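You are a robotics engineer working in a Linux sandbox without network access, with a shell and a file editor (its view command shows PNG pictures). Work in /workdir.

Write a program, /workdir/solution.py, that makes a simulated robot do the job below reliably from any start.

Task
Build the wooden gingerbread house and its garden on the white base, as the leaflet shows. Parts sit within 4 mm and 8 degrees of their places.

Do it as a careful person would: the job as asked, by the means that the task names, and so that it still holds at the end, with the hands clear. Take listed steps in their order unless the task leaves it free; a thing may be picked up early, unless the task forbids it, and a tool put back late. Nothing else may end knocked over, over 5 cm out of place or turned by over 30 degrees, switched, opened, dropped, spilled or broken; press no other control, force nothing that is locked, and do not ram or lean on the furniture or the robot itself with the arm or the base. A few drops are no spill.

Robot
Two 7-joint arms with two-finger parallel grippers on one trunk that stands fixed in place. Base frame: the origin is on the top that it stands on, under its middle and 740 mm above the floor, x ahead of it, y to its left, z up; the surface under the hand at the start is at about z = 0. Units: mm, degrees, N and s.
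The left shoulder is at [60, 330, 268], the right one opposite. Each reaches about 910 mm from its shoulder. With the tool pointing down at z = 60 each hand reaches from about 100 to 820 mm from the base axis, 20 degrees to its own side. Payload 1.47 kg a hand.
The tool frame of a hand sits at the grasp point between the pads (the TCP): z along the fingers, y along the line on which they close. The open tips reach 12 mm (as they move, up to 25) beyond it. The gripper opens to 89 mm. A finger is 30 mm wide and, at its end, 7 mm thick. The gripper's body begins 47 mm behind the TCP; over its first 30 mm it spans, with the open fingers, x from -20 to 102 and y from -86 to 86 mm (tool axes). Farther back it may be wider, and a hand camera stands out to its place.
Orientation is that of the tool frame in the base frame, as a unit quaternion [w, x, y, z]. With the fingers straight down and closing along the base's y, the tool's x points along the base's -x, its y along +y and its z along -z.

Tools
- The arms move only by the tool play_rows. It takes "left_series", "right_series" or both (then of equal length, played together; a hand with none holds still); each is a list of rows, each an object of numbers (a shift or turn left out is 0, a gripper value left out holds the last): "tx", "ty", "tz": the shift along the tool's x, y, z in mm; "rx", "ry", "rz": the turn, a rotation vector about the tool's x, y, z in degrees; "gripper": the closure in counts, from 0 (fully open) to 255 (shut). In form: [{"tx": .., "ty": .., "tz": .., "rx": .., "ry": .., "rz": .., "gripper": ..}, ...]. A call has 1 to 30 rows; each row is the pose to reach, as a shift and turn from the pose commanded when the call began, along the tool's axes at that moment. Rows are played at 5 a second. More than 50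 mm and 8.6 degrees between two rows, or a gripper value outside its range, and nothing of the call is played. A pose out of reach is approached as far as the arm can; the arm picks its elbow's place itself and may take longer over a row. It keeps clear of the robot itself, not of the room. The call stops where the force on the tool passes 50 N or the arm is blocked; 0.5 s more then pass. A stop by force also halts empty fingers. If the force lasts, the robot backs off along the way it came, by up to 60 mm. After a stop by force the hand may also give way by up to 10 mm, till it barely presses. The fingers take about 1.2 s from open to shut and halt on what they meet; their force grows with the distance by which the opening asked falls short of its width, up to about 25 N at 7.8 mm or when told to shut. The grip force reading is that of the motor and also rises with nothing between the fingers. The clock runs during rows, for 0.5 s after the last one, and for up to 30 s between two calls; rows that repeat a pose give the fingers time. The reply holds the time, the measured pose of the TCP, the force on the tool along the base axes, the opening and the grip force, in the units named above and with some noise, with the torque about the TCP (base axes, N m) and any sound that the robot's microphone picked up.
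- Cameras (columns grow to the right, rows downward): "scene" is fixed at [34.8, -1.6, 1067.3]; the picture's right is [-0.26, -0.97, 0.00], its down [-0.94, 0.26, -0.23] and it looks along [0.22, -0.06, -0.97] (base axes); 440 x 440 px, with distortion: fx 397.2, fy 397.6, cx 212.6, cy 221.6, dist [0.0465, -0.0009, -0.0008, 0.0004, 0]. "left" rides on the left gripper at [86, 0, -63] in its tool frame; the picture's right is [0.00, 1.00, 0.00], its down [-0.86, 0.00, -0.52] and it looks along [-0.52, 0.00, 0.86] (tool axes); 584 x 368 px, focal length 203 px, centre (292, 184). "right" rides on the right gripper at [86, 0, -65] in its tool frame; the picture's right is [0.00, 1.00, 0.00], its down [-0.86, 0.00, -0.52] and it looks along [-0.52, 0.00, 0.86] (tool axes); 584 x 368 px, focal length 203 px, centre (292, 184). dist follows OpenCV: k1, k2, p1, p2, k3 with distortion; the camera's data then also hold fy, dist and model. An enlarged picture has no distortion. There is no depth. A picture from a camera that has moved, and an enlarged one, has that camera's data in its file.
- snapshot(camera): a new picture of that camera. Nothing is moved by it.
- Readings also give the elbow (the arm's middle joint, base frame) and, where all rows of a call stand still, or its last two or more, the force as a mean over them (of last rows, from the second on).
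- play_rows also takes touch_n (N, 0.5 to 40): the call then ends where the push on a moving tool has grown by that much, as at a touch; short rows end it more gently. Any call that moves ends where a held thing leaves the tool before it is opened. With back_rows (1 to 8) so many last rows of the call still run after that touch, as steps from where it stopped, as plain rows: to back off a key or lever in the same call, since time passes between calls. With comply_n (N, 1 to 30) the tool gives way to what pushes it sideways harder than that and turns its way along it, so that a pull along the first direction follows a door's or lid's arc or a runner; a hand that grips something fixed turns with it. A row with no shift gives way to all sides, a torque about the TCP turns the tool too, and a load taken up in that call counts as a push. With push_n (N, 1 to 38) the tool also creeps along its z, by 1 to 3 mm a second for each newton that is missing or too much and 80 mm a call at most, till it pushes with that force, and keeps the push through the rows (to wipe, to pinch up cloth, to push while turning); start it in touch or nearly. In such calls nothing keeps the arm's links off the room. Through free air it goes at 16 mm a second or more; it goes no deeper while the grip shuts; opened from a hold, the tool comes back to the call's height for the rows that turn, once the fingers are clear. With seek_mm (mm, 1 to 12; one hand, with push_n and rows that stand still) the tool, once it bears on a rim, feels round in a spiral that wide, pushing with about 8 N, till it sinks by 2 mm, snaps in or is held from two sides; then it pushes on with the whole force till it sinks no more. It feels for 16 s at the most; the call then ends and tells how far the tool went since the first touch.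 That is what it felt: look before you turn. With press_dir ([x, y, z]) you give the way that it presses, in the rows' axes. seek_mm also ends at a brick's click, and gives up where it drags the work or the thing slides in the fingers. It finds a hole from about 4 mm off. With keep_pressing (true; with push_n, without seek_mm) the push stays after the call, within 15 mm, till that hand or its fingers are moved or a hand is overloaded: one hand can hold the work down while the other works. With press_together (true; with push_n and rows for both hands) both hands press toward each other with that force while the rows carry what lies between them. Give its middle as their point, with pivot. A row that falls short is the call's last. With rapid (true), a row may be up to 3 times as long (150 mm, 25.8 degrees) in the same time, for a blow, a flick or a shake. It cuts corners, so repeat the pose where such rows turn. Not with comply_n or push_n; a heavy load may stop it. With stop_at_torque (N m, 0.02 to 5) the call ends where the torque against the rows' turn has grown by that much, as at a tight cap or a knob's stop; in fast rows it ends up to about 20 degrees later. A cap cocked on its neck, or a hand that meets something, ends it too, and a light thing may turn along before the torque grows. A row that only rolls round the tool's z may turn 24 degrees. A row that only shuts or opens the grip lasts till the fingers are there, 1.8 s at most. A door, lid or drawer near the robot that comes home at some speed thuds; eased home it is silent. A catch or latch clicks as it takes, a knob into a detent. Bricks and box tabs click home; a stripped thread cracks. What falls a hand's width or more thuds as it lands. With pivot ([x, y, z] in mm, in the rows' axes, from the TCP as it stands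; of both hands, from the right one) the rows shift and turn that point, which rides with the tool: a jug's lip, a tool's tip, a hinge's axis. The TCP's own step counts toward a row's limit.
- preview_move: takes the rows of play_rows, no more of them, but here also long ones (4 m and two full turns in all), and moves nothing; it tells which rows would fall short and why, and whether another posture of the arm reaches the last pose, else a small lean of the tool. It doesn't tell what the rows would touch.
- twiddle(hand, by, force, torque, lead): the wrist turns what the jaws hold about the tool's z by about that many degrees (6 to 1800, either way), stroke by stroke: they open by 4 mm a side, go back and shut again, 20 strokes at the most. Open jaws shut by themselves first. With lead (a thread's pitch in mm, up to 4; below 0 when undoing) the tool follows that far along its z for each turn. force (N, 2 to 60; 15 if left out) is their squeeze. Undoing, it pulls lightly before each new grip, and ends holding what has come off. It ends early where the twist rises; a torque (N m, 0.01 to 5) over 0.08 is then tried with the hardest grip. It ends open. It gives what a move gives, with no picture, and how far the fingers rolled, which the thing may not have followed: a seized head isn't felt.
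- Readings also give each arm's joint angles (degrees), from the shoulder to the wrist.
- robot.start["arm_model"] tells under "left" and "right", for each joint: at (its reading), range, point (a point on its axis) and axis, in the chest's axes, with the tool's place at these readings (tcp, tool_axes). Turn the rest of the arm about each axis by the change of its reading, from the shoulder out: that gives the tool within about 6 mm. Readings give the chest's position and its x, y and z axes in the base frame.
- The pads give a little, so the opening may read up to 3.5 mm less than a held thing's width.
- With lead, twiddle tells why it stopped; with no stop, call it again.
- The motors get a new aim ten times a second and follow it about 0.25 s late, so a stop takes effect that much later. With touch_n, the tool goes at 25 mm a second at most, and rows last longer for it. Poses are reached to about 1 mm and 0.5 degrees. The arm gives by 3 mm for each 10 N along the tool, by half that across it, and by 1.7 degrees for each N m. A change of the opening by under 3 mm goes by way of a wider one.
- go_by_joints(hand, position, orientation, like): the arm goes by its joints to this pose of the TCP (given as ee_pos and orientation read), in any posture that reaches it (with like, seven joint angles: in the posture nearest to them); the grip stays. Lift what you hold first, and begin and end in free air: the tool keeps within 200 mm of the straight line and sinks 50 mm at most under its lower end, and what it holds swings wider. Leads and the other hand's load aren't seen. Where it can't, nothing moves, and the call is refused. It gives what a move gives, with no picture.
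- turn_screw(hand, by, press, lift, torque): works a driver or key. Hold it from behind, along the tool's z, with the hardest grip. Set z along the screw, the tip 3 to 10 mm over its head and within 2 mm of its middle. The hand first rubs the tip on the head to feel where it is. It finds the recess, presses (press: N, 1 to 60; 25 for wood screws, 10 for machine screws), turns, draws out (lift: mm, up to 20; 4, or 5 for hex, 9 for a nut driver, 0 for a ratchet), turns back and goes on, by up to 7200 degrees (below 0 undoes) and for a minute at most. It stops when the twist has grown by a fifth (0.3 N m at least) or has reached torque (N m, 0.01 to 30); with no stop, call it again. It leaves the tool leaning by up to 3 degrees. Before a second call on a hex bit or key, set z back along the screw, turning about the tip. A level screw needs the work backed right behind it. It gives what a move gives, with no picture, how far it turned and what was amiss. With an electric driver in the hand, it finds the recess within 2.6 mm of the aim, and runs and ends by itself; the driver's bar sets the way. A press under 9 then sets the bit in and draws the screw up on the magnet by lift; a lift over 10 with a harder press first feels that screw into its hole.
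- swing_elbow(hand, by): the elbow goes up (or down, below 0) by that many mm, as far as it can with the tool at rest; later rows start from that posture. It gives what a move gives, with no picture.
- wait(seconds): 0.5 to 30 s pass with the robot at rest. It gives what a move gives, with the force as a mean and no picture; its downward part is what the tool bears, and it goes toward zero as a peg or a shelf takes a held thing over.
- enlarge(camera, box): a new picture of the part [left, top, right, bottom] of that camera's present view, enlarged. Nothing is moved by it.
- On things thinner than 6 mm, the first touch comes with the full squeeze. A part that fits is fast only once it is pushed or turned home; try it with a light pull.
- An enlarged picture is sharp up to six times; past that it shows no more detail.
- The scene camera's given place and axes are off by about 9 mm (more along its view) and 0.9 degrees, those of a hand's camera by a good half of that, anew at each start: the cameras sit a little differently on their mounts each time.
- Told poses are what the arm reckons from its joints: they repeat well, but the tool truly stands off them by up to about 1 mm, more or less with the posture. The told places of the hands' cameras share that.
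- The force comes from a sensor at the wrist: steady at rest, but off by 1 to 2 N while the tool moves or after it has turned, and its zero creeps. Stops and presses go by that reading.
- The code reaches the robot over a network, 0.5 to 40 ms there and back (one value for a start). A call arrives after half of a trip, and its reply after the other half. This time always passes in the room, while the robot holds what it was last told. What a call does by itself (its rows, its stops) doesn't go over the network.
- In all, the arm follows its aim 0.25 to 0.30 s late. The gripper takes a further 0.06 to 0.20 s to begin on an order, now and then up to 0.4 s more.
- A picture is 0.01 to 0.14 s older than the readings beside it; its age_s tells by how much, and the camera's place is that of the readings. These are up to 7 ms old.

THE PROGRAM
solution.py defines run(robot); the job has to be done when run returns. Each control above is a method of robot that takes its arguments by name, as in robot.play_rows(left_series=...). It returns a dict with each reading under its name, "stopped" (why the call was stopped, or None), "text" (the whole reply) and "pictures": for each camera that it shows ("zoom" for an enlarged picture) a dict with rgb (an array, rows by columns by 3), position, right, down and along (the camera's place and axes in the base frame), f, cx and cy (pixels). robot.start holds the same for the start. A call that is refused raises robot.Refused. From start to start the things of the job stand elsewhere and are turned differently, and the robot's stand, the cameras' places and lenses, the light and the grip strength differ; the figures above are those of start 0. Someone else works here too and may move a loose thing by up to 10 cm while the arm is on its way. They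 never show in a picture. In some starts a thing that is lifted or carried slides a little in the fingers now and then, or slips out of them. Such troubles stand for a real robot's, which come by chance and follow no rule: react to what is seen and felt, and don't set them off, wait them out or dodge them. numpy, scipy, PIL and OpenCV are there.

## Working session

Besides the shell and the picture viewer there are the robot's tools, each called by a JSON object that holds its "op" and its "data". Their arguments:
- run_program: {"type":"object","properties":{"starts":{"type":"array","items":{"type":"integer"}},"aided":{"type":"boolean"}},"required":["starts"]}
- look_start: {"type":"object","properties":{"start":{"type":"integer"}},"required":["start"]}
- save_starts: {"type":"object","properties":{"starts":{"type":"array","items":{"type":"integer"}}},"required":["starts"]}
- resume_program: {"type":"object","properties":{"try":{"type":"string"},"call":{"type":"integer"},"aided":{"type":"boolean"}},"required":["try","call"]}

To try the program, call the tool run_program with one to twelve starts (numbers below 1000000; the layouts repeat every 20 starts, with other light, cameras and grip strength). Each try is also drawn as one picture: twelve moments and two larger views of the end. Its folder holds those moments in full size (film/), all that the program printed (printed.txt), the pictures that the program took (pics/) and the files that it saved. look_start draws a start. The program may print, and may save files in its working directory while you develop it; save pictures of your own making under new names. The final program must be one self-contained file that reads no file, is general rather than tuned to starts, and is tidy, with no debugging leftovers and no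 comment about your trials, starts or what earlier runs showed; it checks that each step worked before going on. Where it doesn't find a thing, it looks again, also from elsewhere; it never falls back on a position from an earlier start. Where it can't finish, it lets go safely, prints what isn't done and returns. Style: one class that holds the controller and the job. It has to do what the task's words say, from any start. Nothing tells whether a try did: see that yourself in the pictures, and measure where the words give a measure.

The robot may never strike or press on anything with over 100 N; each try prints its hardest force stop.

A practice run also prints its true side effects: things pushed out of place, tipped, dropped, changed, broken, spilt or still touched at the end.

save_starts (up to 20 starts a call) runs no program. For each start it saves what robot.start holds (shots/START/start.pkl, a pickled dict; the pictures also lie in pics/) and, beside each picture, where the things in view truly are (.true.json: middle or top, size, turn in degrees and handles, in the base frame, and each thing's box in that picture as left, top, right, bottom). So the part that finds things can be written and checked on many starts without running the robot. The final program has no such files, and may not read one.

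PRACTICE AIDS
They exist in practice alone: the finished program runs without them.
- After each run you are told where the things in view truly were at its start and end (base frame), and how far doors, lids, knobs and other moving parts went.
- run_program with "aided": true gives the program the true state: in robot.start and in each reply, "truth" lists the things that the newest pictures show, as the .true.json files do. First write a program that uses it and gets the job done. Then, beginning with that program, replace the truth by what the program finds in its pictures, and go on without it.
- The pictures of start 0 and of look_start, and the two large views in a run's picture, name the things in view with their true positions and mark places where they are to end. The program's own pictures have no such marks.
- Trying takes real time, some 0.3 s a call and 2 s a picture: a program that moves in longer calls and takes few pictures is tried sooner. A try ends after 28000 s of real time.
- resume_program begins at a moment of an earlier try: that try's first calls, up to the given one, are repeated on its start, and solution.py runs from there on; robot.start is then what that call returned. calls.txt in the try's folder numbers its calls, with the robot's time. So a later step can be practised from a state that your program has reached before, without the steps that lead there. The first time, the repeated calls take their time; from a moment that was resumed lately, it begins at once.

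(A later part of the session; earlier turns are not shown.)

```bash
cd /workdir && cat src/50_control.py
```

```text
class GingerbreadBuilder:
    """Drives the two arms and their cameras, and builds the house. A step that fails raises RuntimeError."""

    def __init__(self, robot):
        self.robot = robot
        self.reading, self.tool, self.held = {}, {}, dict.fromkeys(HANDS)
        self.note(robot.start)
        self.aim = dict(self.tool)
        self.at_rest = True
        self.limits = np.array(robot.start["arm_model"]["right"]["range"])
        self.mount = {hand: inverse(self.tool[hand]) @ camera_pose(robot.start["pictures"][hand]) for hand in HANDS}
        self.balance = {hand: np.array([.93, 1, 1.08], np.float32) for hand in HANDS}
        self.things, self.base, self.surveyed = [], None, False
        self.left_limit, self.right_limit = 495.0, -450.0
        self.random = np.random.default_rng(0)

    # ------------------------------------------------------------ readings

    def note(self, reply):
        """Takes the readings of a reply, and notices when a part has slipped out. Returns why the call stopped, or None."""
        self.reading.update(reply)
        for hand in HANDS:
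            self.tool[hand] = shift(*reply[hand + "_ee_pos"])
            self.tool[hand][:3, :3] = Rotation.from_quat(np.roll(reply[hand + "_orientation"], -1)).as_matrix()
        for hand, part in self.held.items():
            if part:
                part.pose = self.tool[hand] @ part.in_hand
            if part and self.opening(hand) < 2:
                self.held[hand], self.aim[hand] = None, self.tool[hand]
                raise self.lose(part, "slipped out of the fingers")
        if "left the tool" in (reply["stopped"] or ""):
            self.note(self.robot.wait(seconds=1.5))  # empty fingers shut in this time
        return reply["stopped"]

    @staticmethod
    def lose(thing, why):
        thing.last_place, thing.pose = thing.pose[:3, 3], None
        return RuntimeError(f"the {thing.kind} {why}")

    def posture(self, hand):
        return np.array(self.reading[hand + "_joint angles"], float)

    def opening(self, hand):
        return float(np.clip(self.reading[hand + "_width"], 0, 89))

    def rest(self):
        if not self.at_rest:
            self.note(self.robot.wait(seconds=.5))
            self.at_rest = True

    def picture(self, hand, points=None, box=None):
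        """A view from a hand's camera, enlarged to show these points or this box of pixels."""
        self.rest()
        whole = self.robot.start["pictures"][hand]
        size = np.array(whole["rgb"].shape[1::-1])
        if points is not None:
            expected = SimpleNamespace(pose=self.tool[hand] @ self.mount[hand], focal=whole["f"], centre=size / 2)
            places = np.clip(project(expected, points)[0], 0, size)
            half = size / 2 * np.clip((np.ptp(places, axis=0) / size).max() + .04, 1 / 6, 1)
            middle = np.clip((places.min(0) + places.max(0)) / 2, half, size - half)
            box = np.r_[middle - half, middle + half].round(2).tolist()
        if box is None:
            return self.view_of(hand, self.robot.snapshot(camera=hand)["pictures"][hand])
        return self.view_of(hand, self.robot.enlarge(camera=hand, box=box)["pictures"]["zoom"])

    def view_of(self, hand, picture):
        boxes = [(self.tool[each], middle, half + .8) for each in HANDS
                 for middle, half in list(zip(*gripper_boxes(self.opening(each))))[:-2 if each == hand else None]]
        balls = [np.c_[arm_at(each, self.posture(each))[1][0], RADII][~ON_TOOL] for each in HANDS]
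        return SimpleNamespace(
            hand=hand, whole=picture["f"] < 1.01 * self.robot.start["pictures"][hand]["f"], tool=self.tool[hand],
            pose=self.tool[hand] @ self.mount[hand], focal=picture["f"], balance=self.balance[hand],
            centre=np.array([picture["cx"], picture["cy"]]) - .5, size=np.array(picture["rgb"].shape[1::-1]),
            image=cv2.GaussianBlur(np.asarray(picture["rgb"], np.float32), (0, 0), .7), balls=np.vstack(balls + [MAST]),
            robot=joined(*[moved(dict(triangles=CUBE["triangles"] * half + middle, facing=CUBE["facing"]), pose)
                           for pose, middle, half in boxes], MAST_FOOT))

    # ------------------------------------------------------------ straight moves

    def play(self, hand, poses, **options):
        """Moves the tool through these poses. Returns why it was stopped, or None."""
        begin, self.at_rest = inverse(self.aim[hand]), False
        rows = [dict(zip(("tx", "ty", "tz", "rx", "ry", "rz"), steps(begin @ pose).tolist())) for pose in poses[:30]]
        stopped = self.note(self.robot.play_rows(**{hand + "_series": rows}, **options))
        self.aim[hand] = poses[len(rows) - 1]
        if stopped or length((self.aim[hand] - self.tool[hand])[:3, 3]) > 10:
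            self.aim[hand] = self.tool[hand]
            stopped = stopped or "the arm fell short"
        return stopped if stopped or len(poses) <= 30 else self.play(hand, poses[30:], **options)

    def move(self, hand, *goals, pace=20.0, **options):
        """Moves in straight lines through some poses, by at most `pace` mm a row."""
        poses = [self.aim[hand]]
        for goal in goals:
            way = steps(inverse(poses[-1]) @ goal)
            count = int(max(length(way[:3]) / pace, length(way[3:]) / 8)) + 1
            poses += [poses[-1] @ nudge(way * (k + 1) / count) for k in range(count)]
        return self.play(hand, poses[1:], **options)

    def grip(self, hand, opening):
        """Sets the fingers to an opening in mm; 0 shuts them with full force."""
        counts = round(float(np.interp(opening, (0, 8, 30, 66.9, 88.7), (255, 231, 170, 64, 0))))
        self.note(self.robot.play_rows(**{hand + "_series": [{"gripper": counts}] * 2}))

    # ------------------------------------------------------------ postures and long moves

    def known(self, *without):
        """The things whose place is known."""
        return [thing for thing in self.things if thing.pose is not None and not any(thing is each for each in without)]

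    def obstacles(self, *without):
        """A tree of points on the foot of the robot's mast and on the known things."""
        clouds = [carry(thing.pose, CLOUDS[thing.kind]) for thing in self.known(*without)]
        return cKDTree(np.vstack([MAST_FOOT["edge"], MAST_FOOT["skin"], *clouds]))

    def room_gap(self, hand, balls):
        """For rows of an arm's balls, the least gap to the wall on the left, the household things on the right (a slope
        covers them), the robot's trunk and the arm itself."""
        return np.min([self.left_limit - (balls[..., 1] + RADII).max(1),
                       ((balls - (0, self.right_limit, 0)) @ unit((0, .8, 1)) - RADII)[:, 8:].min(1),
                       gap_between(balls * MIRROR[hand], RADII, TRUNK[:, :3], TRUNK[:, 3]),
                       gap_between(balls[:, -12:], RADII[-12:], balls[:, :7], RADII[:7]) + 10], 0)

    def rate_postures(self, hand, pose, tree):
        """The postures that reach a pose safely, and how awkward each is."""
        postures = postures_for(hand, pose)
        slack = np.minimum(postures - self.limits[:, 0], self.limits[:, 1] - postures).min(1, initial=99)
        chosen = (slack > 2) & (abs(postures[:, [0, 2, 4]]) < [150, 105, 125]).all(1) & (postures[:, 3] > 36)
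        if not chosen.any():
            return postures[chosen], slack[chosen]
        postures, balls = postures[chosen], arm_at(hand, postures[chosen])[1]
        wrist = tree.query(balls[:, -12:-6], distance_upper_bound=100)[0] - RADII[-12:-6]
        gap = np.minimum(self.room_gap(hand, balls), wrist.min(1))
        strain = np.c_[12 - slack[chosen], 45 - gap, -55 - postures[:, 1], 75 - postures[:, 3], postures[:, 3] - 150,
                       np.minimum(22 - postures[:, 5], 30)]
        cost = abs(postures) @ [0, 0, .3, 0, .2, 0, .05] + np.maximum(strain, 0) @ [3, 2, 1, 1.5, 1.5, 2]
        return postures[gap > 12], cost[gap > 12]

    def choose_posture(self, hand, poses, tree):
        """The cost and the posture at the first of some poses, from which straight moves reach the others."""
        postures, cost = self.rate_postures(hand, poses[0], tree)
        for pose in poses[1:]:
            later, later_cost = self.rate_postures(hand, pose, tree) if len(postures) else (postures, cost)
            change = length((postures[:, None] - later) * [.6, 1, .6, 1, 1, 1, 1])
            cost = cost + np.where(change < 60, later_cost + 2 * np.maximum(change - 25, 0), np.inf).min(1, initial=np.inf)
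        change = abs(postures - self.posture(hand))
        cost = cost + .08 * change.max(1, initial=0) + .04 * change.sum(1)
        return (cost.min(), postures[cost.argmin()]) if np.isfinite(cost).any() else (np.inf, None)

    def way_is_free(self, hand, start, end, tree):
        """Whether the way by the joints keeps clear of everything, or at least as clear as its ends are."""
        poses, balls = arm_at(hand, np.linspace(start, end, int(abs(end - start).max() / 4) + 6))
        track, points, radii = poses[:, :3, 3], balls[:, 8:], RADII[8:]
        swerve = length(track - np.linspace(track[0], track[-1], len(track))).max()
        if swerve > 160 or track[:, 2].min() < track[[0, -1], 2].min() - 35:
            return False
        if self.held[hand]:
            load = carry(self.held[hand].in_hand, thinned(CLOUDS[self.held[hand].kind], 20))
            points = np.hstack([points, [carry(pose, load) for pose in poses]])
            radii = np.r_[radii, np.full(len(load), 5)]
        gaps = [((tree.query(points, distance_upper_bound=120)[0] - radii).min(1), 30),
                ((points[..., 2] - radii).min(1), 85), (self.room_gap(hand, balls), 18),
                (gap_between(balls, RADII, arm_at(OTHER[hand], self.posture(OTHER[hand]))[1], RADII), 25)]
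        return all(gap.min() >= min(wanted, gap[0] - 3, max(gap[-1] - 3, 0)) for gap, wanted in gaps)

    def stops_between(self, hand, start, end, tree):
        """Postures that may serve on the way: some that keep the tool level or raise it, and some at random."""
        middle = np.array([(start[0] + start[2] + end[0] + end[2]) / 2, -8, 0, 105, 0, 83, (start[6] + end[6]) / 2])
        stops = list(np.clip(middle + self.random.normal(size=(24, 7)) * (30, 15, 15, 15, 20, 30, 50), *(.95 * self.limits.T)))
        postures = np.linspace(start, end, 5)
        poses = arm_at(hand, postures)[0]
        for posture, pose, height in zip(postures, poses, np.linspace(*poses[[0, -1], 2, 3], 5)):
            for rise in (0, 50, 110, 180):
                options, cost = self.rate_postures(hand, shift(z=height + rise - pose[2, 3]) @ pose, tree)
                stops += [options[np.argmin(cost + length(options - posture))]] if len(options) else []
        return [stop for stop in stops if self.is_clear(hand, stop, tree)]

    def is_clear(self, hand, posture, tree):
        balls = arm_at(hand, posture)[1]
        return min(self.room_gap(hand, balls)[0], (tree.query(balls[0, 8:])[0] - RADII[8:]).min()) > 18

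    def find_way(self, hand, end, refused=()):
        """The shortest free chain of postures that leads to this one, or None. A load is carried low."""
        start, tree = self.posture(hand), self.obstacles(self.held[hand])
        stops = np.array([start, end, *self.stops_between(hand, start, end, tree)])
        ways, reached = [(0, [0])], set()
        while ways:
            cost, way = heapq.heappop(ways)
            leg = stops[way[-2:]]
            if way[-1] in reached or way[1:] and (any(abs(leg - each).max() < 12 for each in refused)
                                                  or not self.way_is_free(hand, *leg, tree)):
                continue
            if way[-1] == 1:
                return list(stops[way[1:]])
            reached.add(way[-1])
            heights = arm_at(hand, (stops + leg[-1]) / 2)[0][:, 2, 3] if self.held[hand] else 0
            for index, effort in enumerate(25 + length(stops - leg[-1]) * (1 + (heights / 300) ** 2)):
                heapq.heappush(ways, (cost + effort, way + [index]))
        return None

    def follow(self, hand, way):
        """Goes through a chain of postures. Returns the leg that the robot refused, if any, in a list."""
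        for posture in way:
            pose, self.at_rest = arm_at(hand, posture)[0][0], False
            try:
                stopped = self.note(self.robot.go_by_joints(
                    hand=hand, position=pose[:3, 3].tolist(), like=posture.tolist(),
                    orientation=np.roll(Rotation.from_matrix(pose[:3, :3]).as_quat(), 1).tolist()))
            except self.robot.Refused:
                LOG("NOTE refused", hand, self.posture(hand), posture, self.posture(OTHER[hand]))  #dev
                return [np.array([self.posture(hand), posture])]
            self.aim[hand] = self.tool[hand] if stopped else pose
            if stopped:
                raise RuntimeError(stopped)
        return []

    def make_room(self, hand, postures, wanted):
        """Swings the other arm aside if it is idle and too near these postures of this one."""
        other, balls, tree = OTHER[hand], arm_at(hand, postures)[1], self.obstacles()

        def gap_to(posture):
            return min(gap_between(balls, RADII, arm_at(other, posture)[1], RADII).min(), wanted + 40)

        present = gap_to(self.posture(other))
        if present > wanted or self.held[other]:
            return
        spots = [np.array([swing, shoulder, 0, elbow, 0, nod, self.posture(other)[6]])
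                 for shoulder, elbow, nod in ((-15, 118, 77), (-35, 118, 25), (-55, 125, 40)) for swing in range(10, -61, -10)]
        for spot in sorted(spots, key=lambda each: -gap_to(each)):
            way = gap_to(spot) > present + 5 and self.is_clear(other, spot, tree) and self.find_way(other, spot)
            if way and not self.follow(other, way):
                return

    def travel(self, hand, posture):
        refused = []
        for wanted in (40, 90, 160, 160):
            self.make_room(hand, np.linspace(self.posture(hand), posture, 9)[1:], wanted)
            way = self.find_way(hand, posture, refused)
            leg = self.follow(hand, way) if way else []
            if way and not leg:
                return
            refused += leg
        raise RuntimeError(f"there is no free way for the {hand} arm")

    def go(self, hand, *poses):
        """Goes by the joints to the first pose, in a posture from which straight moves reach the others."""
        posture = self.choose_posture(hand, poses, self.obstacles(self.held[hand]))[1]
        if posture is None:
            raise RuntimeError(f"the {hand} arm doesn't reach there")
        self.travel(hand, posture)
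```

```bash
cd /workdir && cat src/60_find.py src/70_plan.py
```

```text
    # ------------------------------------------------------------ finding things

    def scenery(self, *without):
        return [moved(SHAPES[thing.kind], thing.pose) for thing in self.known(*without)]

    def discover(self, kind, views):
        """Fits for the unknown things of this kind that the views show, the best first."""
        shape, others = LOOKS[kind], self.scenery()
        floors = () if kind in FURNITURE else ("rack", "tray") if kind == "ridge" else ("rack", "tray", "base")
        solid_things = [thing for thing in self.known() if thing.kind not in floors]
        taken = [carry(thing.pose, CLOUDS[thing.kind]) for thing in solid_things]
        yaws = (-120, -60) if kind in ("tray", "leaflet") else (0, 360)
        seeds = [(score, pose @ rest, view) for view in views if view.whole for rest in RESTS[kind]
                 for score, pose in search(view, moved(shape, rest), taken, yaws)]
        fits = []
        for _, pose, view in sorted(seeds, key=lambda seed: -seed[0])[:4 if kind in FURNITURE else 24]:
            about = shift(*carry(pose, shape["edge"].mean(0)))
            if kind in FURNITURE:
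                fits.append(fit_shape(shape, pose, [view], others, (6, 6, 4, .4, .4, 3), about))
            else:
                ray = unit(view.pose[:3, 3] - about[:3, 3])
                about = about @ spin(np.degrees(np.cross((0, 0, 1), ray)))
                fits.append(fit_shape(shape, shift(*4 * ray) @ pose, views, others, (3, 3, 12, 8, 8, 8), about))
        found = []
        for fit in sorted(fits, key=lambda fit: -fit.score):
            fit.kind = kind
            if all(overlap(fit, each) < .3 for each in found + solid_things):
                found.append(fit)
        return found

    def polish(self, fit, views):
        """A small part may lie otherwise than it first seemed: tries all its resting poses about the same middle."""
        kind, middle, others, tried = fit.kind, carry(fit.pose, MIDDLES[fit.kind]), self.scenery(), []
        for rest, yaw in itertools.product(RESTS[kind] * (len(RESTS[kind]) > 1), range(0, 360, 30)):
            pose = turn("z", yaw) @ rest
            pivot = (0, 0, 49) if kind == "candy post" else MIDDLES[kind]
            pose = shift(*carry(fit.pose, pivot) - carry(pose, pivot)) @ pose
            if all(misfit(kind, pose, each)[1] > 10 for each in tried):
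                tried.append(pose)
                other = fit_shape(SHAPES[kind], pose, views, others, (4, 4, 6, 6, 6, 12), shift(*middle))
                other.kind = kind
                fit = max(fit, other, key=lambda each: each.score)
        return fit

    def add(self, kind, pose):
        self.things.append(SimpleNamespace(kind=kind, pose=pose, last_place=None, in_hand=None, goal=None, tried=[]))
        return self.things[-1]

    def look_down(self, hand, x, y, z, yaw=None):
        """Brings the hand over a place, with its camera ahead or turned by `yaw` from outward. Returns whether it got there."""
        outward = np.degrees(np.arctan2(y - SHOULDER[1] * MIRROR[hand][1], x - SHOULDER[0]))
        pose, tree = shift(x, y, z) @ turn("z", 0 if yaw is None else outward + yaw) @ DOWN, self.obstacles()
        cost, posture = self.choose_posture(hand, [pose], tree)
        if cost > 200 or not self.is_clear(hand, posture, tree):
            return False
        self.travel(hand, posture)
        return True

    def overview(self, x, y, height=360, hands=None):
        """Views of the table round a place: a whole picture and its middle in four enlarged ones."""
        for hand in hands or handiest(x, y):
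            if self.look_down(hand, x, y, height):
                return [self.picture(hand)] + [self.picture(hand, box=[left, top, left + 260, top + 164])
                                               for left in (32, 292) for top in (0, 150)]
        return []

    def close_view(self, hand, thing, margin=1.2):
        self.rest()
        return self.picture(hand, carry(thing.pose, MIDDLES[thing.kind] + (HULLS[thing.kind] - MIDDLES[thing.kind]) * margin))

    def look_round(self, thing, *others):
        """Close views of a thing, and of others, from two sides above it."""
        (x, y, z), points = carry(thing.pose, MIDDLES[thing.kind]), self.obstacles().data
        height = points[length(points[:, :2] - (x, y)) < 120, 2].max(initial=z + 50) + 70
        for hand in handiest(x, y):
            views = []
            for yaw in (-50, 50, 130, -130):
                if self.look_down(hand, x, y, height, yaw):
                    views += [self.close_view(hand, each, 1.1) for each in others] + [self.close_view(hand, thing, 1.5)]
                if len(views) > len(others) + 1:
                    return views
        return views

    def calibrate(self, hand):
        """Finds how the camera sits on the hand, from views of the base, which lies flat on the table."""
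        sightings, middle = [], self.base.pose[:3, 3]
        places = [middle + share * ((380, -200, 0) * MIRROR[hand] - middle) for share in (0, .2, .4)]
        for yaw in (-135, -45, 45, 135):
            if not any(self.look_down(hand, *place[:2], 240, yaw) for place in places):
                continue
            view = self.close_view(hand, self.base, 1.1)
            fit = fit_shape(SHAPES["base"], self.base.pose, [view], [], (9, 9, 6, .6, .6, 1.5), self.base.pose)
            fit = fit_shape(SHAPES["base"], fit.pose, [view], [], (2, 2, 3, .6, .6, .5), fit.pose)
            SHOW("cal", [view], "base", fit)  #dev
            if fit.score > .5:
                weight = np.linalg.inv(np.linalg.cholesky(fit.doubt + np.diag([.1, .1, .1, .04, .04, .04]) ** 2))
                sightings.append((view.pose, inverse(view.pose) @ fit.pose, weight))

        def base_pose(guess):
            return flat(self.base.pose) @ nudge(guess[6:])

        def misses(guess):
            return np.concatenate([weight @ steps(inverse(base_pose(guess)) @ told @ nudge(guess[:6]) @ seen)
                                   for told, seen, weight in sightings] + [guess / (4, 4, 6, .4, .4, .4, 99, 99, .7, .15, .15, 99)])

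        solution = least_squares(misses, np.zeros(12))
        LOG("cal", hand, len(sightings), solution.x, abs(solution.fun).max())  #dev
        if len(sightings) < 2 or abs(solution.fun).max() > 6:
            raise RuntimeError("the views of the base don't agree")
        self.mount[hand], self.base.pose = self.mount[hand] @ nudge(solution.x[:6]), base_pose(solution.x)

    def find_furniture(self, kind, views):
        """Finds one of the large things in these views, or else in new ones."""
        for views in itertools.chain([views], (self.overview(*place) for place in LOOKOUTS)):
            fits = self.discover(kind, views)
            LOG(kind, [round(fit.score, 2) for fit in fits])  #dev
            if fits and fits[0].score > .2:
                return self.add(kind, flat(fits[0].pose))
        raise RuntimeError(f"the {kind} can't be found")

    def survey(self):
        """Finds what stands on the table, and calibrates both cameras on the way."""
        self.things, views = [], {}
        for hand, sides in (("right", (-110, -400)), ("left", (40, 330))):
            self.grip(hand, 89)
            views[hand] = [view for y in sides for view in self.overview(400, y, hands=[hand])]
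            self.balance[hand][:] = white_balance(views[hand][0].image)
        middle = views["right"][:5] + views["left"][:5]
        self.base = self.find_furniture("base", middle)
        self.find_furniture("leaflet", middle)
        for hand in HANDS:
            self.calibrate(hand)
            for view in views[hand]:
                view.pose = view.tool @ self.mount[hand]
        KEEP("survey", views["right"] + views["left"])  #dev
        rack = self.find_furniture("rack", views["left"])
        self.left_limit, self.right_limit = max(self.left_limit, rack.pose[1, 3] + 250), rack.pose[1, 3] - 850
        for kind, pose in RACK:
            self.add(kind, rack.pose @ pose)
        for fit in self.discover("tray", views["right"])[:1]:
            LOG("tray", fit.score)  #dev
            self.add("tray", flat(fit.pose))
        loose = views["right"] + views["left"][:5]
        for kind in ("roof panel", "ridge", "candy post", "chimney"):
            fits = [fit for fit in self.discover(kind, loose) if fit.score > .15]
            for index in range(sum(each == kind for each, _ in STEPS)):
                self.add(kind, self.polish(fits[index], loose).pose if index < len(fits) else None)
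            LOG(kind, [round(fit.score, 2) for fit in fits[:4]])  #dev
        self.surveyed = True

    def find(self, part):
        """Looks for a part where it was last seen and then all over the table, and makes sure of it from close by."""
        places = [] if part.last_place is None else [(np.clip(part.last_place[0] + ahead, 240, 420), part.last_place[1], 300)
                                                     for ahead in (20, -60)]
        for place in places + LOOKOUTS:
            views = self.overview(*place)
            KEEP(f"find{DEV.calls}", views, kind=part.kind, things=self.things, last=part.last_place)  #dev
            for fit in [fit for fit in self.discover(part.kind, views)[:3] if fit.score > .2]:
                close = self.look_round(fit)
                better = self.polish(self.refit(fit, close, (6, 6, 8, 8, 8, 8), 150), close)
                LOG("NOTE find", part.kind, fit.score, better.score, steps(better.pose))  #dev
                if better.score > SURE:
                    part.pose, part.tried = better.pose, []
                    return
        raise RuntimeError(f"a {part.kind} can't be found")

    # ------------------------------------------------------------ planning

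    def station(self, hand, hold, site):
        """The best way to reach a hold on a part at a site, in any of its poses that look the same; or None."""
        options = []
        for index, twin in enumerate(SYMMETRIES[site.kind]):
            tool, key = site.pose @ twin @ hold.pose, (hand, index, hold.pose[:3, :3].tobytes())
            if tool[2, 2] > -.35 or site.costs.get(key) == np.inf or gripper_gap(tool, hold.width, site.near) < 1.2:
                continue
            gaps = {opening: min(gripper_gap(tool @ shift(z=-back), opening, site.near) for back in (0, 35))
                    for opening in ([min(hold.width + 7, hold.openings[0])] if site.placing else hold.openings)}
            opening = max(gaps, key=lambda each: round(min(gaps[each], 4)) if gaps[each] > 1.2 else 0)
            if gaps[opening] < 1.2:
                continue
            if site.placing:
                hover = site.pose @ shift(z=WAYS[site.kind] + HOVER) @ twin @ hold.pose
                poses = [shift(z=30) @ hover @ shift(z=-30), tool, tool @ shift(z=-55)]
            else:
                poses = [tool @ shift(z=-STAND_OFF), tool, shift(z=LIFT) @ tool]
            if key not in site.costs:
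                site.costs[key] = self.choose_posture(hand, poses, site.tree)[0] + 60 * sum(
                    hand == each and angle_between(tool, pose) < 20 for each, pose in site.tried)
            cost = (site.costs[key] / 3 + 10 * max(5 - gaps[opening], 0) + max(hold.width + 20 - opening, 0)
                    + 60 * (1 + tool[2, 2]) + hold.cost / 2)
            options.append(SimpleNamespace(cost=cost, hand=hand, hold=hold, pose=site.pose @ twin, poses=poses, opening=opening))
        return min((option for option in options if option.cost < np.inf), key=cost_of, default=None)

    def site(self, part, pose, placing):
        tree = self.obstacles(part)
        if part.kind == "candy post":
            pose = pose @ turn("z", np.degrees(np.arctan2(pose[2, 1], pose[2, 0])))
        return SimpleNamespace(kind=part.kind, pose=pose, placing=placing, tried=part.tried, tree=tree, costs={},
                               near=tree.data[length(tree.data - pose[:3, 3]) < 260])

    def stations(self, site, firm):
        """The ways to pick or place a part at a site: all with firm holds, or the best for each direction of the tool."""
        found = []
        for options, hand in itertools.product(holds_of(site.kind, firm), HANDS):
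            found += itertools.islice(filter(None, (self.station(hand, hold, site) for hold in options)), None if firm else 1)
        return found

    def meeting(self, site, giver, given, taken):
        """Where a part can go from one hand's hold to a hold of the other hand; or None."""
        twin = next((twin for twin in SYMMETRIES[site.kind] if leave_room(given, taken, twin)), None)
        if twin is None:
            return None
        taker, one, other = OTHER[giver], given.pose, twin @ taken.pose
        across = unit(one[:3, 2] - other[:3, 2]) * MIRROR[giver][1]
        ahead = unit(np.cross(one[:3, 2] + other[:3, 2] - .01 * one[:3, 0], across))
        level = np.eye(4)
        level[:3, :3] = ahead, across, np.cross(ahead, across)
        for z, pitch, y, x in itertools.product((150, 220, 300), (0, -30, 30, -60), (0, -120, 120), (380, 270)):
            pose = shift(x, y, z) @ turn("y", pitch) @ level @ shift(*-MIDDLES[site.kind])
            if site.tree.query(carry(pose, HULLS[site.kind]))[0].min() < 70:
                continue
            giver_poses, poses = [pose @ one, pose @ one @ shift(z=-110)], [pose @ other @ shift(z=-130), pose @ other]
            (giver_cost, giving), (cost, taking) = (self.choose_posture(*each, site.tree)
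                                                    for each in ((giver, giver_poses), (taker, poses)))
            if (max(giver_cost, cost) < 200 and self.is_clear(giver, giving, site.tree) and self.is_clear(taker, taking, site.tree)
                    and gap_between(arm_at(giver, giving)[1], RADII, arm_at(taker, taking)[1], RADII)[0] > 20):
                return SimpleNamespace(hand=taker, hold=taken, pose=pose @ twin, poses=poses, opening=taken.openings[-1],
                                       giver_poses=giver_poses)
        return None

    def plan(self, part, goal):
        """The easiest way to take a part to a goal, or None. Holds that failed on it come last.

        The stations are the pick, any meetings of the hands, and the placing.
        """
        self.right_limit = min(self.right_limit, part.pose[1, 3] - 70)
        source, target = self.site(part, part.pose, placing=False), self.site(part, goal, placing=True)
        direct = None
        for options, hand in itertools.product(holds_of(part.kind, True), HANDS):
            for hold in options:
                place = not (direct and hold.cost > direct.cost - 40) and self.station(hand, hold, target)
                pick = place and self.station(hand, hold, source)
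                if pick and not (direct and direct.cost < pick.cost + place.cost):
                    direct = SimpleNamespace(cost=pick.cost + place.cost, part=part, stations=[pick, place])
        if direct and direct.cost < 400:
            return direct
        places = sorted(self.stations(target, firm=True), key=cost_of)
        picks = sorted(self.stations(source, firm=True) + self.stations(source, firm=False), key=cost_of) if places else []
        pairs = sorted(itertools.product(picks, places), key=lambda pair: pair[0].cost + pair[1].cost)
        for pick, place in pairs:
            meeting = pick.hand != place.hand and self.meeting(target, pick.hand, pick.hold, place.hold)
            if meeting:
                return SimpleNamespace(cost=400 + pick.cost, part=part, stations=[pick, meeting, place])
        for pick, (between, *_) in itertools.product(picks[:8], holds_of(part.kind, False)):
            there = self.meeting(target, pick.hand, pick.hold, between)
            for place in [place for place in places if there and place.hand == pick.hand][:10]:
                back = self.meeting(target, there.hand, between, place.hold)
                if back:
                    return SimpleNamespace(cost=800 + pick.cost, part=part, stations=[pick, there, back, place])
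        return direct
```

```bash
cd /workdir && cat src/80_job.py src/90_run.py
```

```text
    # ------------------------------------------------------------ measuring

    def refit(self, thing, views, spread, starts=24, pose=None, about=None):
        """Fits a thing anew in these views, from its known pose or a given one."""
        pose = thing.pose if pose is None else pose
        about = pose @ shift(*MIDDLES[thing.kind]) if about is None else about
        fit = fit_shape(SHAPES[thing.kind], pose, views, self.scenery(thing), spread, about, starts)
        SHOW("held" if any(thing is each for each in self.held.values()) else "look", views, thing.kind, fit, (), pose, about)  #dev
        fit.kind = thing.kind
        return fit

    def put(self, part, pose):
        """Takes note of a part's pose, also within the hand that holds it."""
        part.pose = pose
        for hand in HANDS:
            if self.held[hand] is part:
                part.in_hand = inverse(self.tool[hand]) @ pose

    def measure_hold(self, hand, views=()):
        """Measures how the held part sits in the fingers: as it was gripped, as it was last seen, or slid. Returns the views."""
        part = self.held[hand]
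        views, tool = [self.close_view(hand, part, 1.3), *views], self.tool[hand]
        falling = tool @ shift(z=12) @ turn("y", np.degrees(np.arctan2(-tool[2, 0], -tool[2, 2])))
        guesses = [(tool @ part.as_gripped, (.5, .5, .4, .4, .6, .4), 24, 0), (tool @ part.as_gripped, (5, .7, 6, .5, 6, .5), 200, .08),
                   (shift(*3 * falling[:3, 2]) @ part.pose, (.7, .5, 6, .4, 1.5, .4), 100, .03)]
        fits = [(self.refit(part, views, spread, starts, pose, falling), doubt) for pose, spread, starts, doubt in guesses]
        self.put(part, max(fits, key=lambda each: each[0].score - each[1])[0].pose)
        LOG("hold", steps(part.in_hand @ inverse(part.as_gripped)))  #dev
        return views

    def built(self):
        return [self.base] + [thing for thing in self.things if thing.goal is not None]

    def find_site(self, anchors, views):
        """Measures where the base and what is built on it stand, by these of their things."""
        shape = joined(*[moved(SHAPES[thing.kind], inverse(self.base.pose) @ thing.pose) for thing in anchors])
        about = shift(*np.mean([thing.pose[:3, 3] for thing in anchors], 0) - self.base.pose[:3, 3]) @ self.base.pose
        fit = fit_shape(shape, self.base.pose, views, self.scenery(*anchors), (2.5, 2.5, 1.5, .3, .3, .8), about)
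        SHOW("site", views, shape, fit, self.scenery(*anchors), self.base.pose, about)  #dev
        if fit.score < .4:
            raise RuntimeError("the base isn't where it was")
        change = fit.pose @ inverse(self.base.pose)
        for thing in self.built():
            thing.pose = change @ thing.pose

    def check(self, part, views):
        """Makes sure that a part sits at its goal: in these views, or if they leave doubt, from two sides."""
        for spread, starts, tolerance in (((1, 1, 4, 2, 2, 2), 40, (2, 4)), ((4, 4, 6, 6, 6, 6), 150, (3.2, 6.5))):
            views = views or self.look_round(part, self.base)
            self.find_site([thing for thing in self.built() if thing is not part], views)
            fit, views = self.refit(part, views, spread, starts), None
            LOG("placed", part.kind, steps(inverse(part.pose) @ fit.pose))  #dev
            if fit.score > SURE and (misfit(part.kind, fit.pose, part.pose) < tolerance).all():
                return
            LOG("NOTE doubt", part.kind, fit.score, misfit(part.kind, fit.pose, part.pose))  #dev
        part.pose, part.goal = fit.pose, None
        if fit.score < SURE:
            raise self.lose(part, "isn't in its place")
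        raise RuntimeError(f"the {part.kind} doesn't sit right")

    # ------------------------------------------------------------ picking

    def sight(self, part, station):
        """Brings the open hand close to its hold, and measures the part on the way, from two sides if there is room."""
        hand, tree, views = station.hand, self.obstacles(), []
        self.grip(hand, station.opening + 30)
        self.put(part, nearest_twin(part.kind, part.pose, station.pose))
        posture = self.choose_posture(hand, station.poses, self.obstacles(part))[1]
        for rolled in sorted((posture + np.eye(7)[6] * roll for roll in (-75, 75)), key=lambda each: length(each - self.posture(hand))):
            if abs(rolled[6]) < 170 and self.way_is_free(hand, posture, rolled, tree):
                self.travel(hand, rolled)
                views.append(self.close_view(hand, part, 1.3))
                break
        self.travel(hand, posture)
        for spread, starts in (((5, 5, 4, 3, 3, 3), 100), ((1, 1, 1, 1, 1, 1), 24)):
            views.append(self.close_view(hand, part))
            fit = self.refit(part, views, spread, starts)
            if min(fit.score, fit.latest + .1) < SURE:
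                raise RuntimeError("the hand-over failed") if self.held[OTHER[hand]] else self.lose(part, "isn't where it was")
            self.put(part, fit.pose)
            self.move(hand, part.pose @ station.hold.pose @ shift(z=-38))

    def pick(self, part, station):
        """Takes a part between the fingers, from where it lies or from the other hand."""
        hand = station.hand
        self.sight(part, station)
        self.grip(hand, station.opening)
        tool = part.pose @ station.hold.pose
        if self.move(hand, tool @ shift(z=-32), tool, pace=3, touch_n=5):
            raise RuntimeError(f"the hand met something on its way to the {part.kind}")
        self.grip(hand, 0)
        self.rest()
        LOG("grasp", steps(inverse(self.aim[hand]) @ self.tool[hand]), STATE(self, hand))  #dev
        if abs(self.opening(hand) - station.hold.width) > 3.6:
            self.grip(hand, station.opening)
            raise RuntimeError(f"the fingers didn't get hold of the {part.kind}")
        part.in_hand = part.as_gripped = inverse(self.tool[hand]) @ part.pose
        self.held = {hand: part, OTHER[hand]: None}

    def lift(self, hand, goal):
        """Lifts a part just gripped: along its own axis out of a slot or a bad seat at its goal, else straight up."""
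        part = self.held[hand]
        seated = (misfit(part.kind, part.pose, goal) < (WAYS[part.kind] + 5, 15)).all()
        way = goal[:3, 2] if seated else part.pose[:3, 2] if part.pose[2, 2] > .97 else np.array([0, 0, 1])
        for distance, pace in ((16, 4), (max(LIFT, seated * WAYS[part.kind] + 20) - 16, 15)):
            if self.move(hand, shift(*way * distance) @ self.aim[hand], pace=pace):
                raise RuntimeError(f"the {part.kind} is stuck")
        self.measure_hold(hand)

    def hand_over(self, part, giving, meeting):
        self.go(giving.hand, *meeting.giver_poses)
        self.measure_hold(giving.hand)
        self.pick(part, meeting)
        self.grip(giving.hand, giving.hold.openings[-1])
        self.move(giving.hand, self.aim[giving.hand] @ shift(z=-110), pace=12)
        self.measure_hold(meeting.hand)

    # ------------------------------------------------------------ placing

    def lower(self, hand, goal):
        """Lowers the held part toward its goal for as long as it sinks. Returns where it stops, seen from the goal."""
        part = self.held[hand]
        way, place = WAYS[part.kind], (inverse(goal) @ part.pose)[:3, 3]
        while True:
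            heights = [place[2]]
            while heights[-1] > -8:
                heights.append(heights[-1] - (3 if 6 < heights[-1] < way - 5 else 1))
            self.play(hand, [shift(*goal[:3, 2] * (height - place[2])) @ self.aim[hand] for height in heights[1:]], touch_n=5.5)
            place = (inverse(goal) @ part.pose)[:3, 3]
            LOG("lower", steps(inverse(goal) @ part.pose), STATE(self, hand))  #dev
            if not 1.5 < place[2] < min(heights[0] - 1, way - 1):
                return place

    def looks_home(self, hand, goal):
        """Whether a part that sinks no further is home all the same, because it sits lower in the fingers than thought."""
        part = self.held[hand]
        views = [self.close_view(hand, part, 1.3)]
        home, short = (self.refit(part, views, (.4, .4, 1, .6, .6, .6), pose=pose) for pose in (goal, part.pose))
        return home.score > max(short.score - .02, .35) and misfit(part.kind, home.pose, goal)[0] < 1.5

    def seat(self, hand, goal, stride, pecks):
        """Feels for the part's seat round about a goal. Returns whether the part is home."""
        part = self.held[hand]
        way, deepest, tried = WAYS[part.kind], np.array([0, 0, np.inf]), []
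        for _ in range(pecks):
            spots = [spot for spot in deepest[:2] + stride * PECKS if all(length(spot - each) > .6 * stride for each in tried)]
            if not spots:
                break
            tried.append(spots[0])
            self.move(hand, goal @ shift(*spots[0], way + 4) @ inverse(part.in_hand), pace=4)
            place = self.lower(hand, goal)
            if place[2] < 2.2 or place[2] < min(way - 2, 14) and self.looks_home(hand, goal):
                return True
            deepest = place if place[2] < deepest[2] - .7 else deepest
            self.move(hand, shift(*goal[:3, 2] * max(way + 3 - place[2], 3)) @ self.tool[hand], pace=4)
            if place[2] > way + 2.5:
                break
        return False

    def line_up(self, hand):
        """Measures the held part and its site in the same pictures."""
        part = self.held[hand]
        self.rest()
        foot, eye = carry(part.pose, HULLS[part.kind][HULLS[part.kind][:, 2] < 2]), (self.tool[hand] @ self.mount[hand])[:3, 3]
        close = self.picture(hand, foot[length(foot - eye).argmin()] - HOVER / 2 * part.pose[:3, 2] + 14 * CORNERS)
        views = self.measure_hold(hand, [close]) + [self.close_view(hand, self.base, 1)]
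        self.find_site([self.base] if WAYS[part.kind] == 12 else
                       [thing for thing in self.built() if thing.kind == "ridge" or part.kind != "chimney"], views)

    def place(self, part, station, goal):
        hand = station.hand
        self.go(hand, *station.poses)
        twin = inverse(self.base.pose) @ nearest_twin(part.kind, self.base.pose @ goal, station.pose)
        for stride, pecks in ((1.3, 5), (1.3, 11), (2, 11), (1.6, 11)):
            self.move(hand, self.base.pose @ twin @ shift(z=WAYS[part.kind] + HOVER) @ inverse(part.in_hand), pace=15)
            self.line_up(hand)
            SAVE(self, "hover")  #dev
            if self.seat(hand, self.base.pose @ twin, stride, pecks):
                break
        else:
            self.move(hand, station.poses[0])
            raise RuntimeError(f"the {part.kind} doesn't go in")
        part.pose, part.goal, self.held[hand] = self.base.pose @ twin, goal, None
        self.grip(hand, station.opening)
        self.move(hand, self.aim[hand] @ shift(z=-55), pace=10)
        self.grip(hand, 60)
        self.check(part, [self.close_view(hand, self.base, 1), self.close_view(hand, part)])

    def set_down(self, hand):
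        """Puts the held part on a free spot of the table, or failing that on whatever is below it."""
        part, width = self.held[hand], self.opening(hand)
        hold = SimpleNamespace(cost=0, pose=inverse(part.in_hand), width=width, openings=[min(width + 9, 89)])
        spots = np.mgrid[160:440:40, self.right_limit + 150:self.left_limit - 100:40, 0:1].reshape(3, -1).T
        room = np.minimum(self.obstacles(part).query(spots + (0, 0, 10))[0], length(HULLS[part.kind] - MIDDLES[part.kind]).max() + 25)
        poses = itertools.product(spots[np.argsort(length(spots - part.pose[:3, 3]) / 50 - room)[:8]],
                                  [resting(part.kind, 0), RESTS[part.kind][-1]], range(0, 360, 45))
        stations = (self.station(hand, hold, self.site(part, shift(*spot) @ turn("z", yaw) @ rest, placing=False))
                    for spot, rest, yaw in poses)
        station = next(filter(None, stations), None)
        if station:
            self.go(hand, *station.poses[::-1])
        drop = carry(part.pose, HULLS[part.kind])[:, 2].min() + 6
        self.move(hand, shift(z=-drop) @ self.aim[hand], pace=3, touch_n=3)
        self.held[hand] = None
        self.grip(hand, hold.openings[0])

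    def free_hands(self):
        """Lets go of what is held, and backs the hands away from what they are near."""
        for hand in sorted(HANDS, key=lambda each: bool(self.held[each])):
            if self.held[hand]:
                self.set_down(hand)
            if not self.is_clear(hand, self.posture(hand), self.obstacles()):
                self.move(hand, self.aim[hand] @ shift(z=-130 if self.held[OTHER[hand]] else -STAND_OFF), pace=10)

    # ------------------------------------------------------------ the job

    def steps_left(self):
        return [(kind, goal) for kind, goal in STEPS if not any(thing.goal is goal for thing in self.things)]

    def do_step(self, kind, goal):
        SAVE(self, "step")  #dev
        parts = [thing for thing in self.things if thing.kind == kind and thing.goal is None]
        for part in parts:
            if part.pose is None:
                self.find(part)
        plan = min(filter(None, (self.plan(part, self.base.pose @ goal) for part in parts)), key=cost_of, default=None)
        if not plan:
            raise [self.lose(part, "can't be taken as it lies") for part in parts][0]
        part, (*takings, placing) = plan.part, plan.stations
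        LOG("=====", kind, "-".join(each.hand for each in takings), plan.cost, steps(takings[0].hold.pose))  #dev
        part.tried += [(each.hand, each.poses[1]) for each in (takings[0], placing)]
        self.pick(part, takings[0])
        self.lift(takings[0].hand, self.base.pose @ goal)
        for giving, meeting in zip(takings, takings[1:]):
            self.hand_over(part, giving, meeting)
        self.place(part, placing, goal)

    def inspect(self):
        """Checks once more the parts that the later steps may have disturbed."""
        views = self.look_round(self.base)
        for part in self.built():
            if part.kind in ("roof panel", "ridge", "chimney", "tree top", "candy post", "figure"):
                self.check(part, views)

    def build(self):
        """Works through the steps. After a failure it goes on from whatever state things are in, a few times for each step."""
        failures = []
        while not failures or failures.count(failures[-1]) < ATTEMPTS:
            try:
                self.free_hands()
                if not self.surveyed:
                    self.survey()
                for kind, goal in self.steps_left():
                    self.do_step(kind, goal)
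                self.inspect()
                break
            except (RuntimeError, self.robot.Refused) as trouble:
                LOG("FAIL", trouble); SAVE(self, "fail")  #dev
                print(f"Trouble: {trouble}")
                failures.append(len(self.steps_left()))
        self.retire()
        left = [kind for kind, _ in self.steps_left()]
        print("Not done: " + ", ".join(left) if left else "The house and its garden are built.")

    def retire(self):
        """Ends with both hands empty and well above the table."""
        try:
            self.free_hands()
            for hand in HANDS:
                self.look_down(hand, 340, -280 * MIRROR[hand][1], 330)
        except (RuntimeError, self.robot.Refused) as trouble:
            print(f"The hands couldn't be withdrawn: {trouble}")


def run(robot):
    GingerbreadBuilder(robot).build()
```

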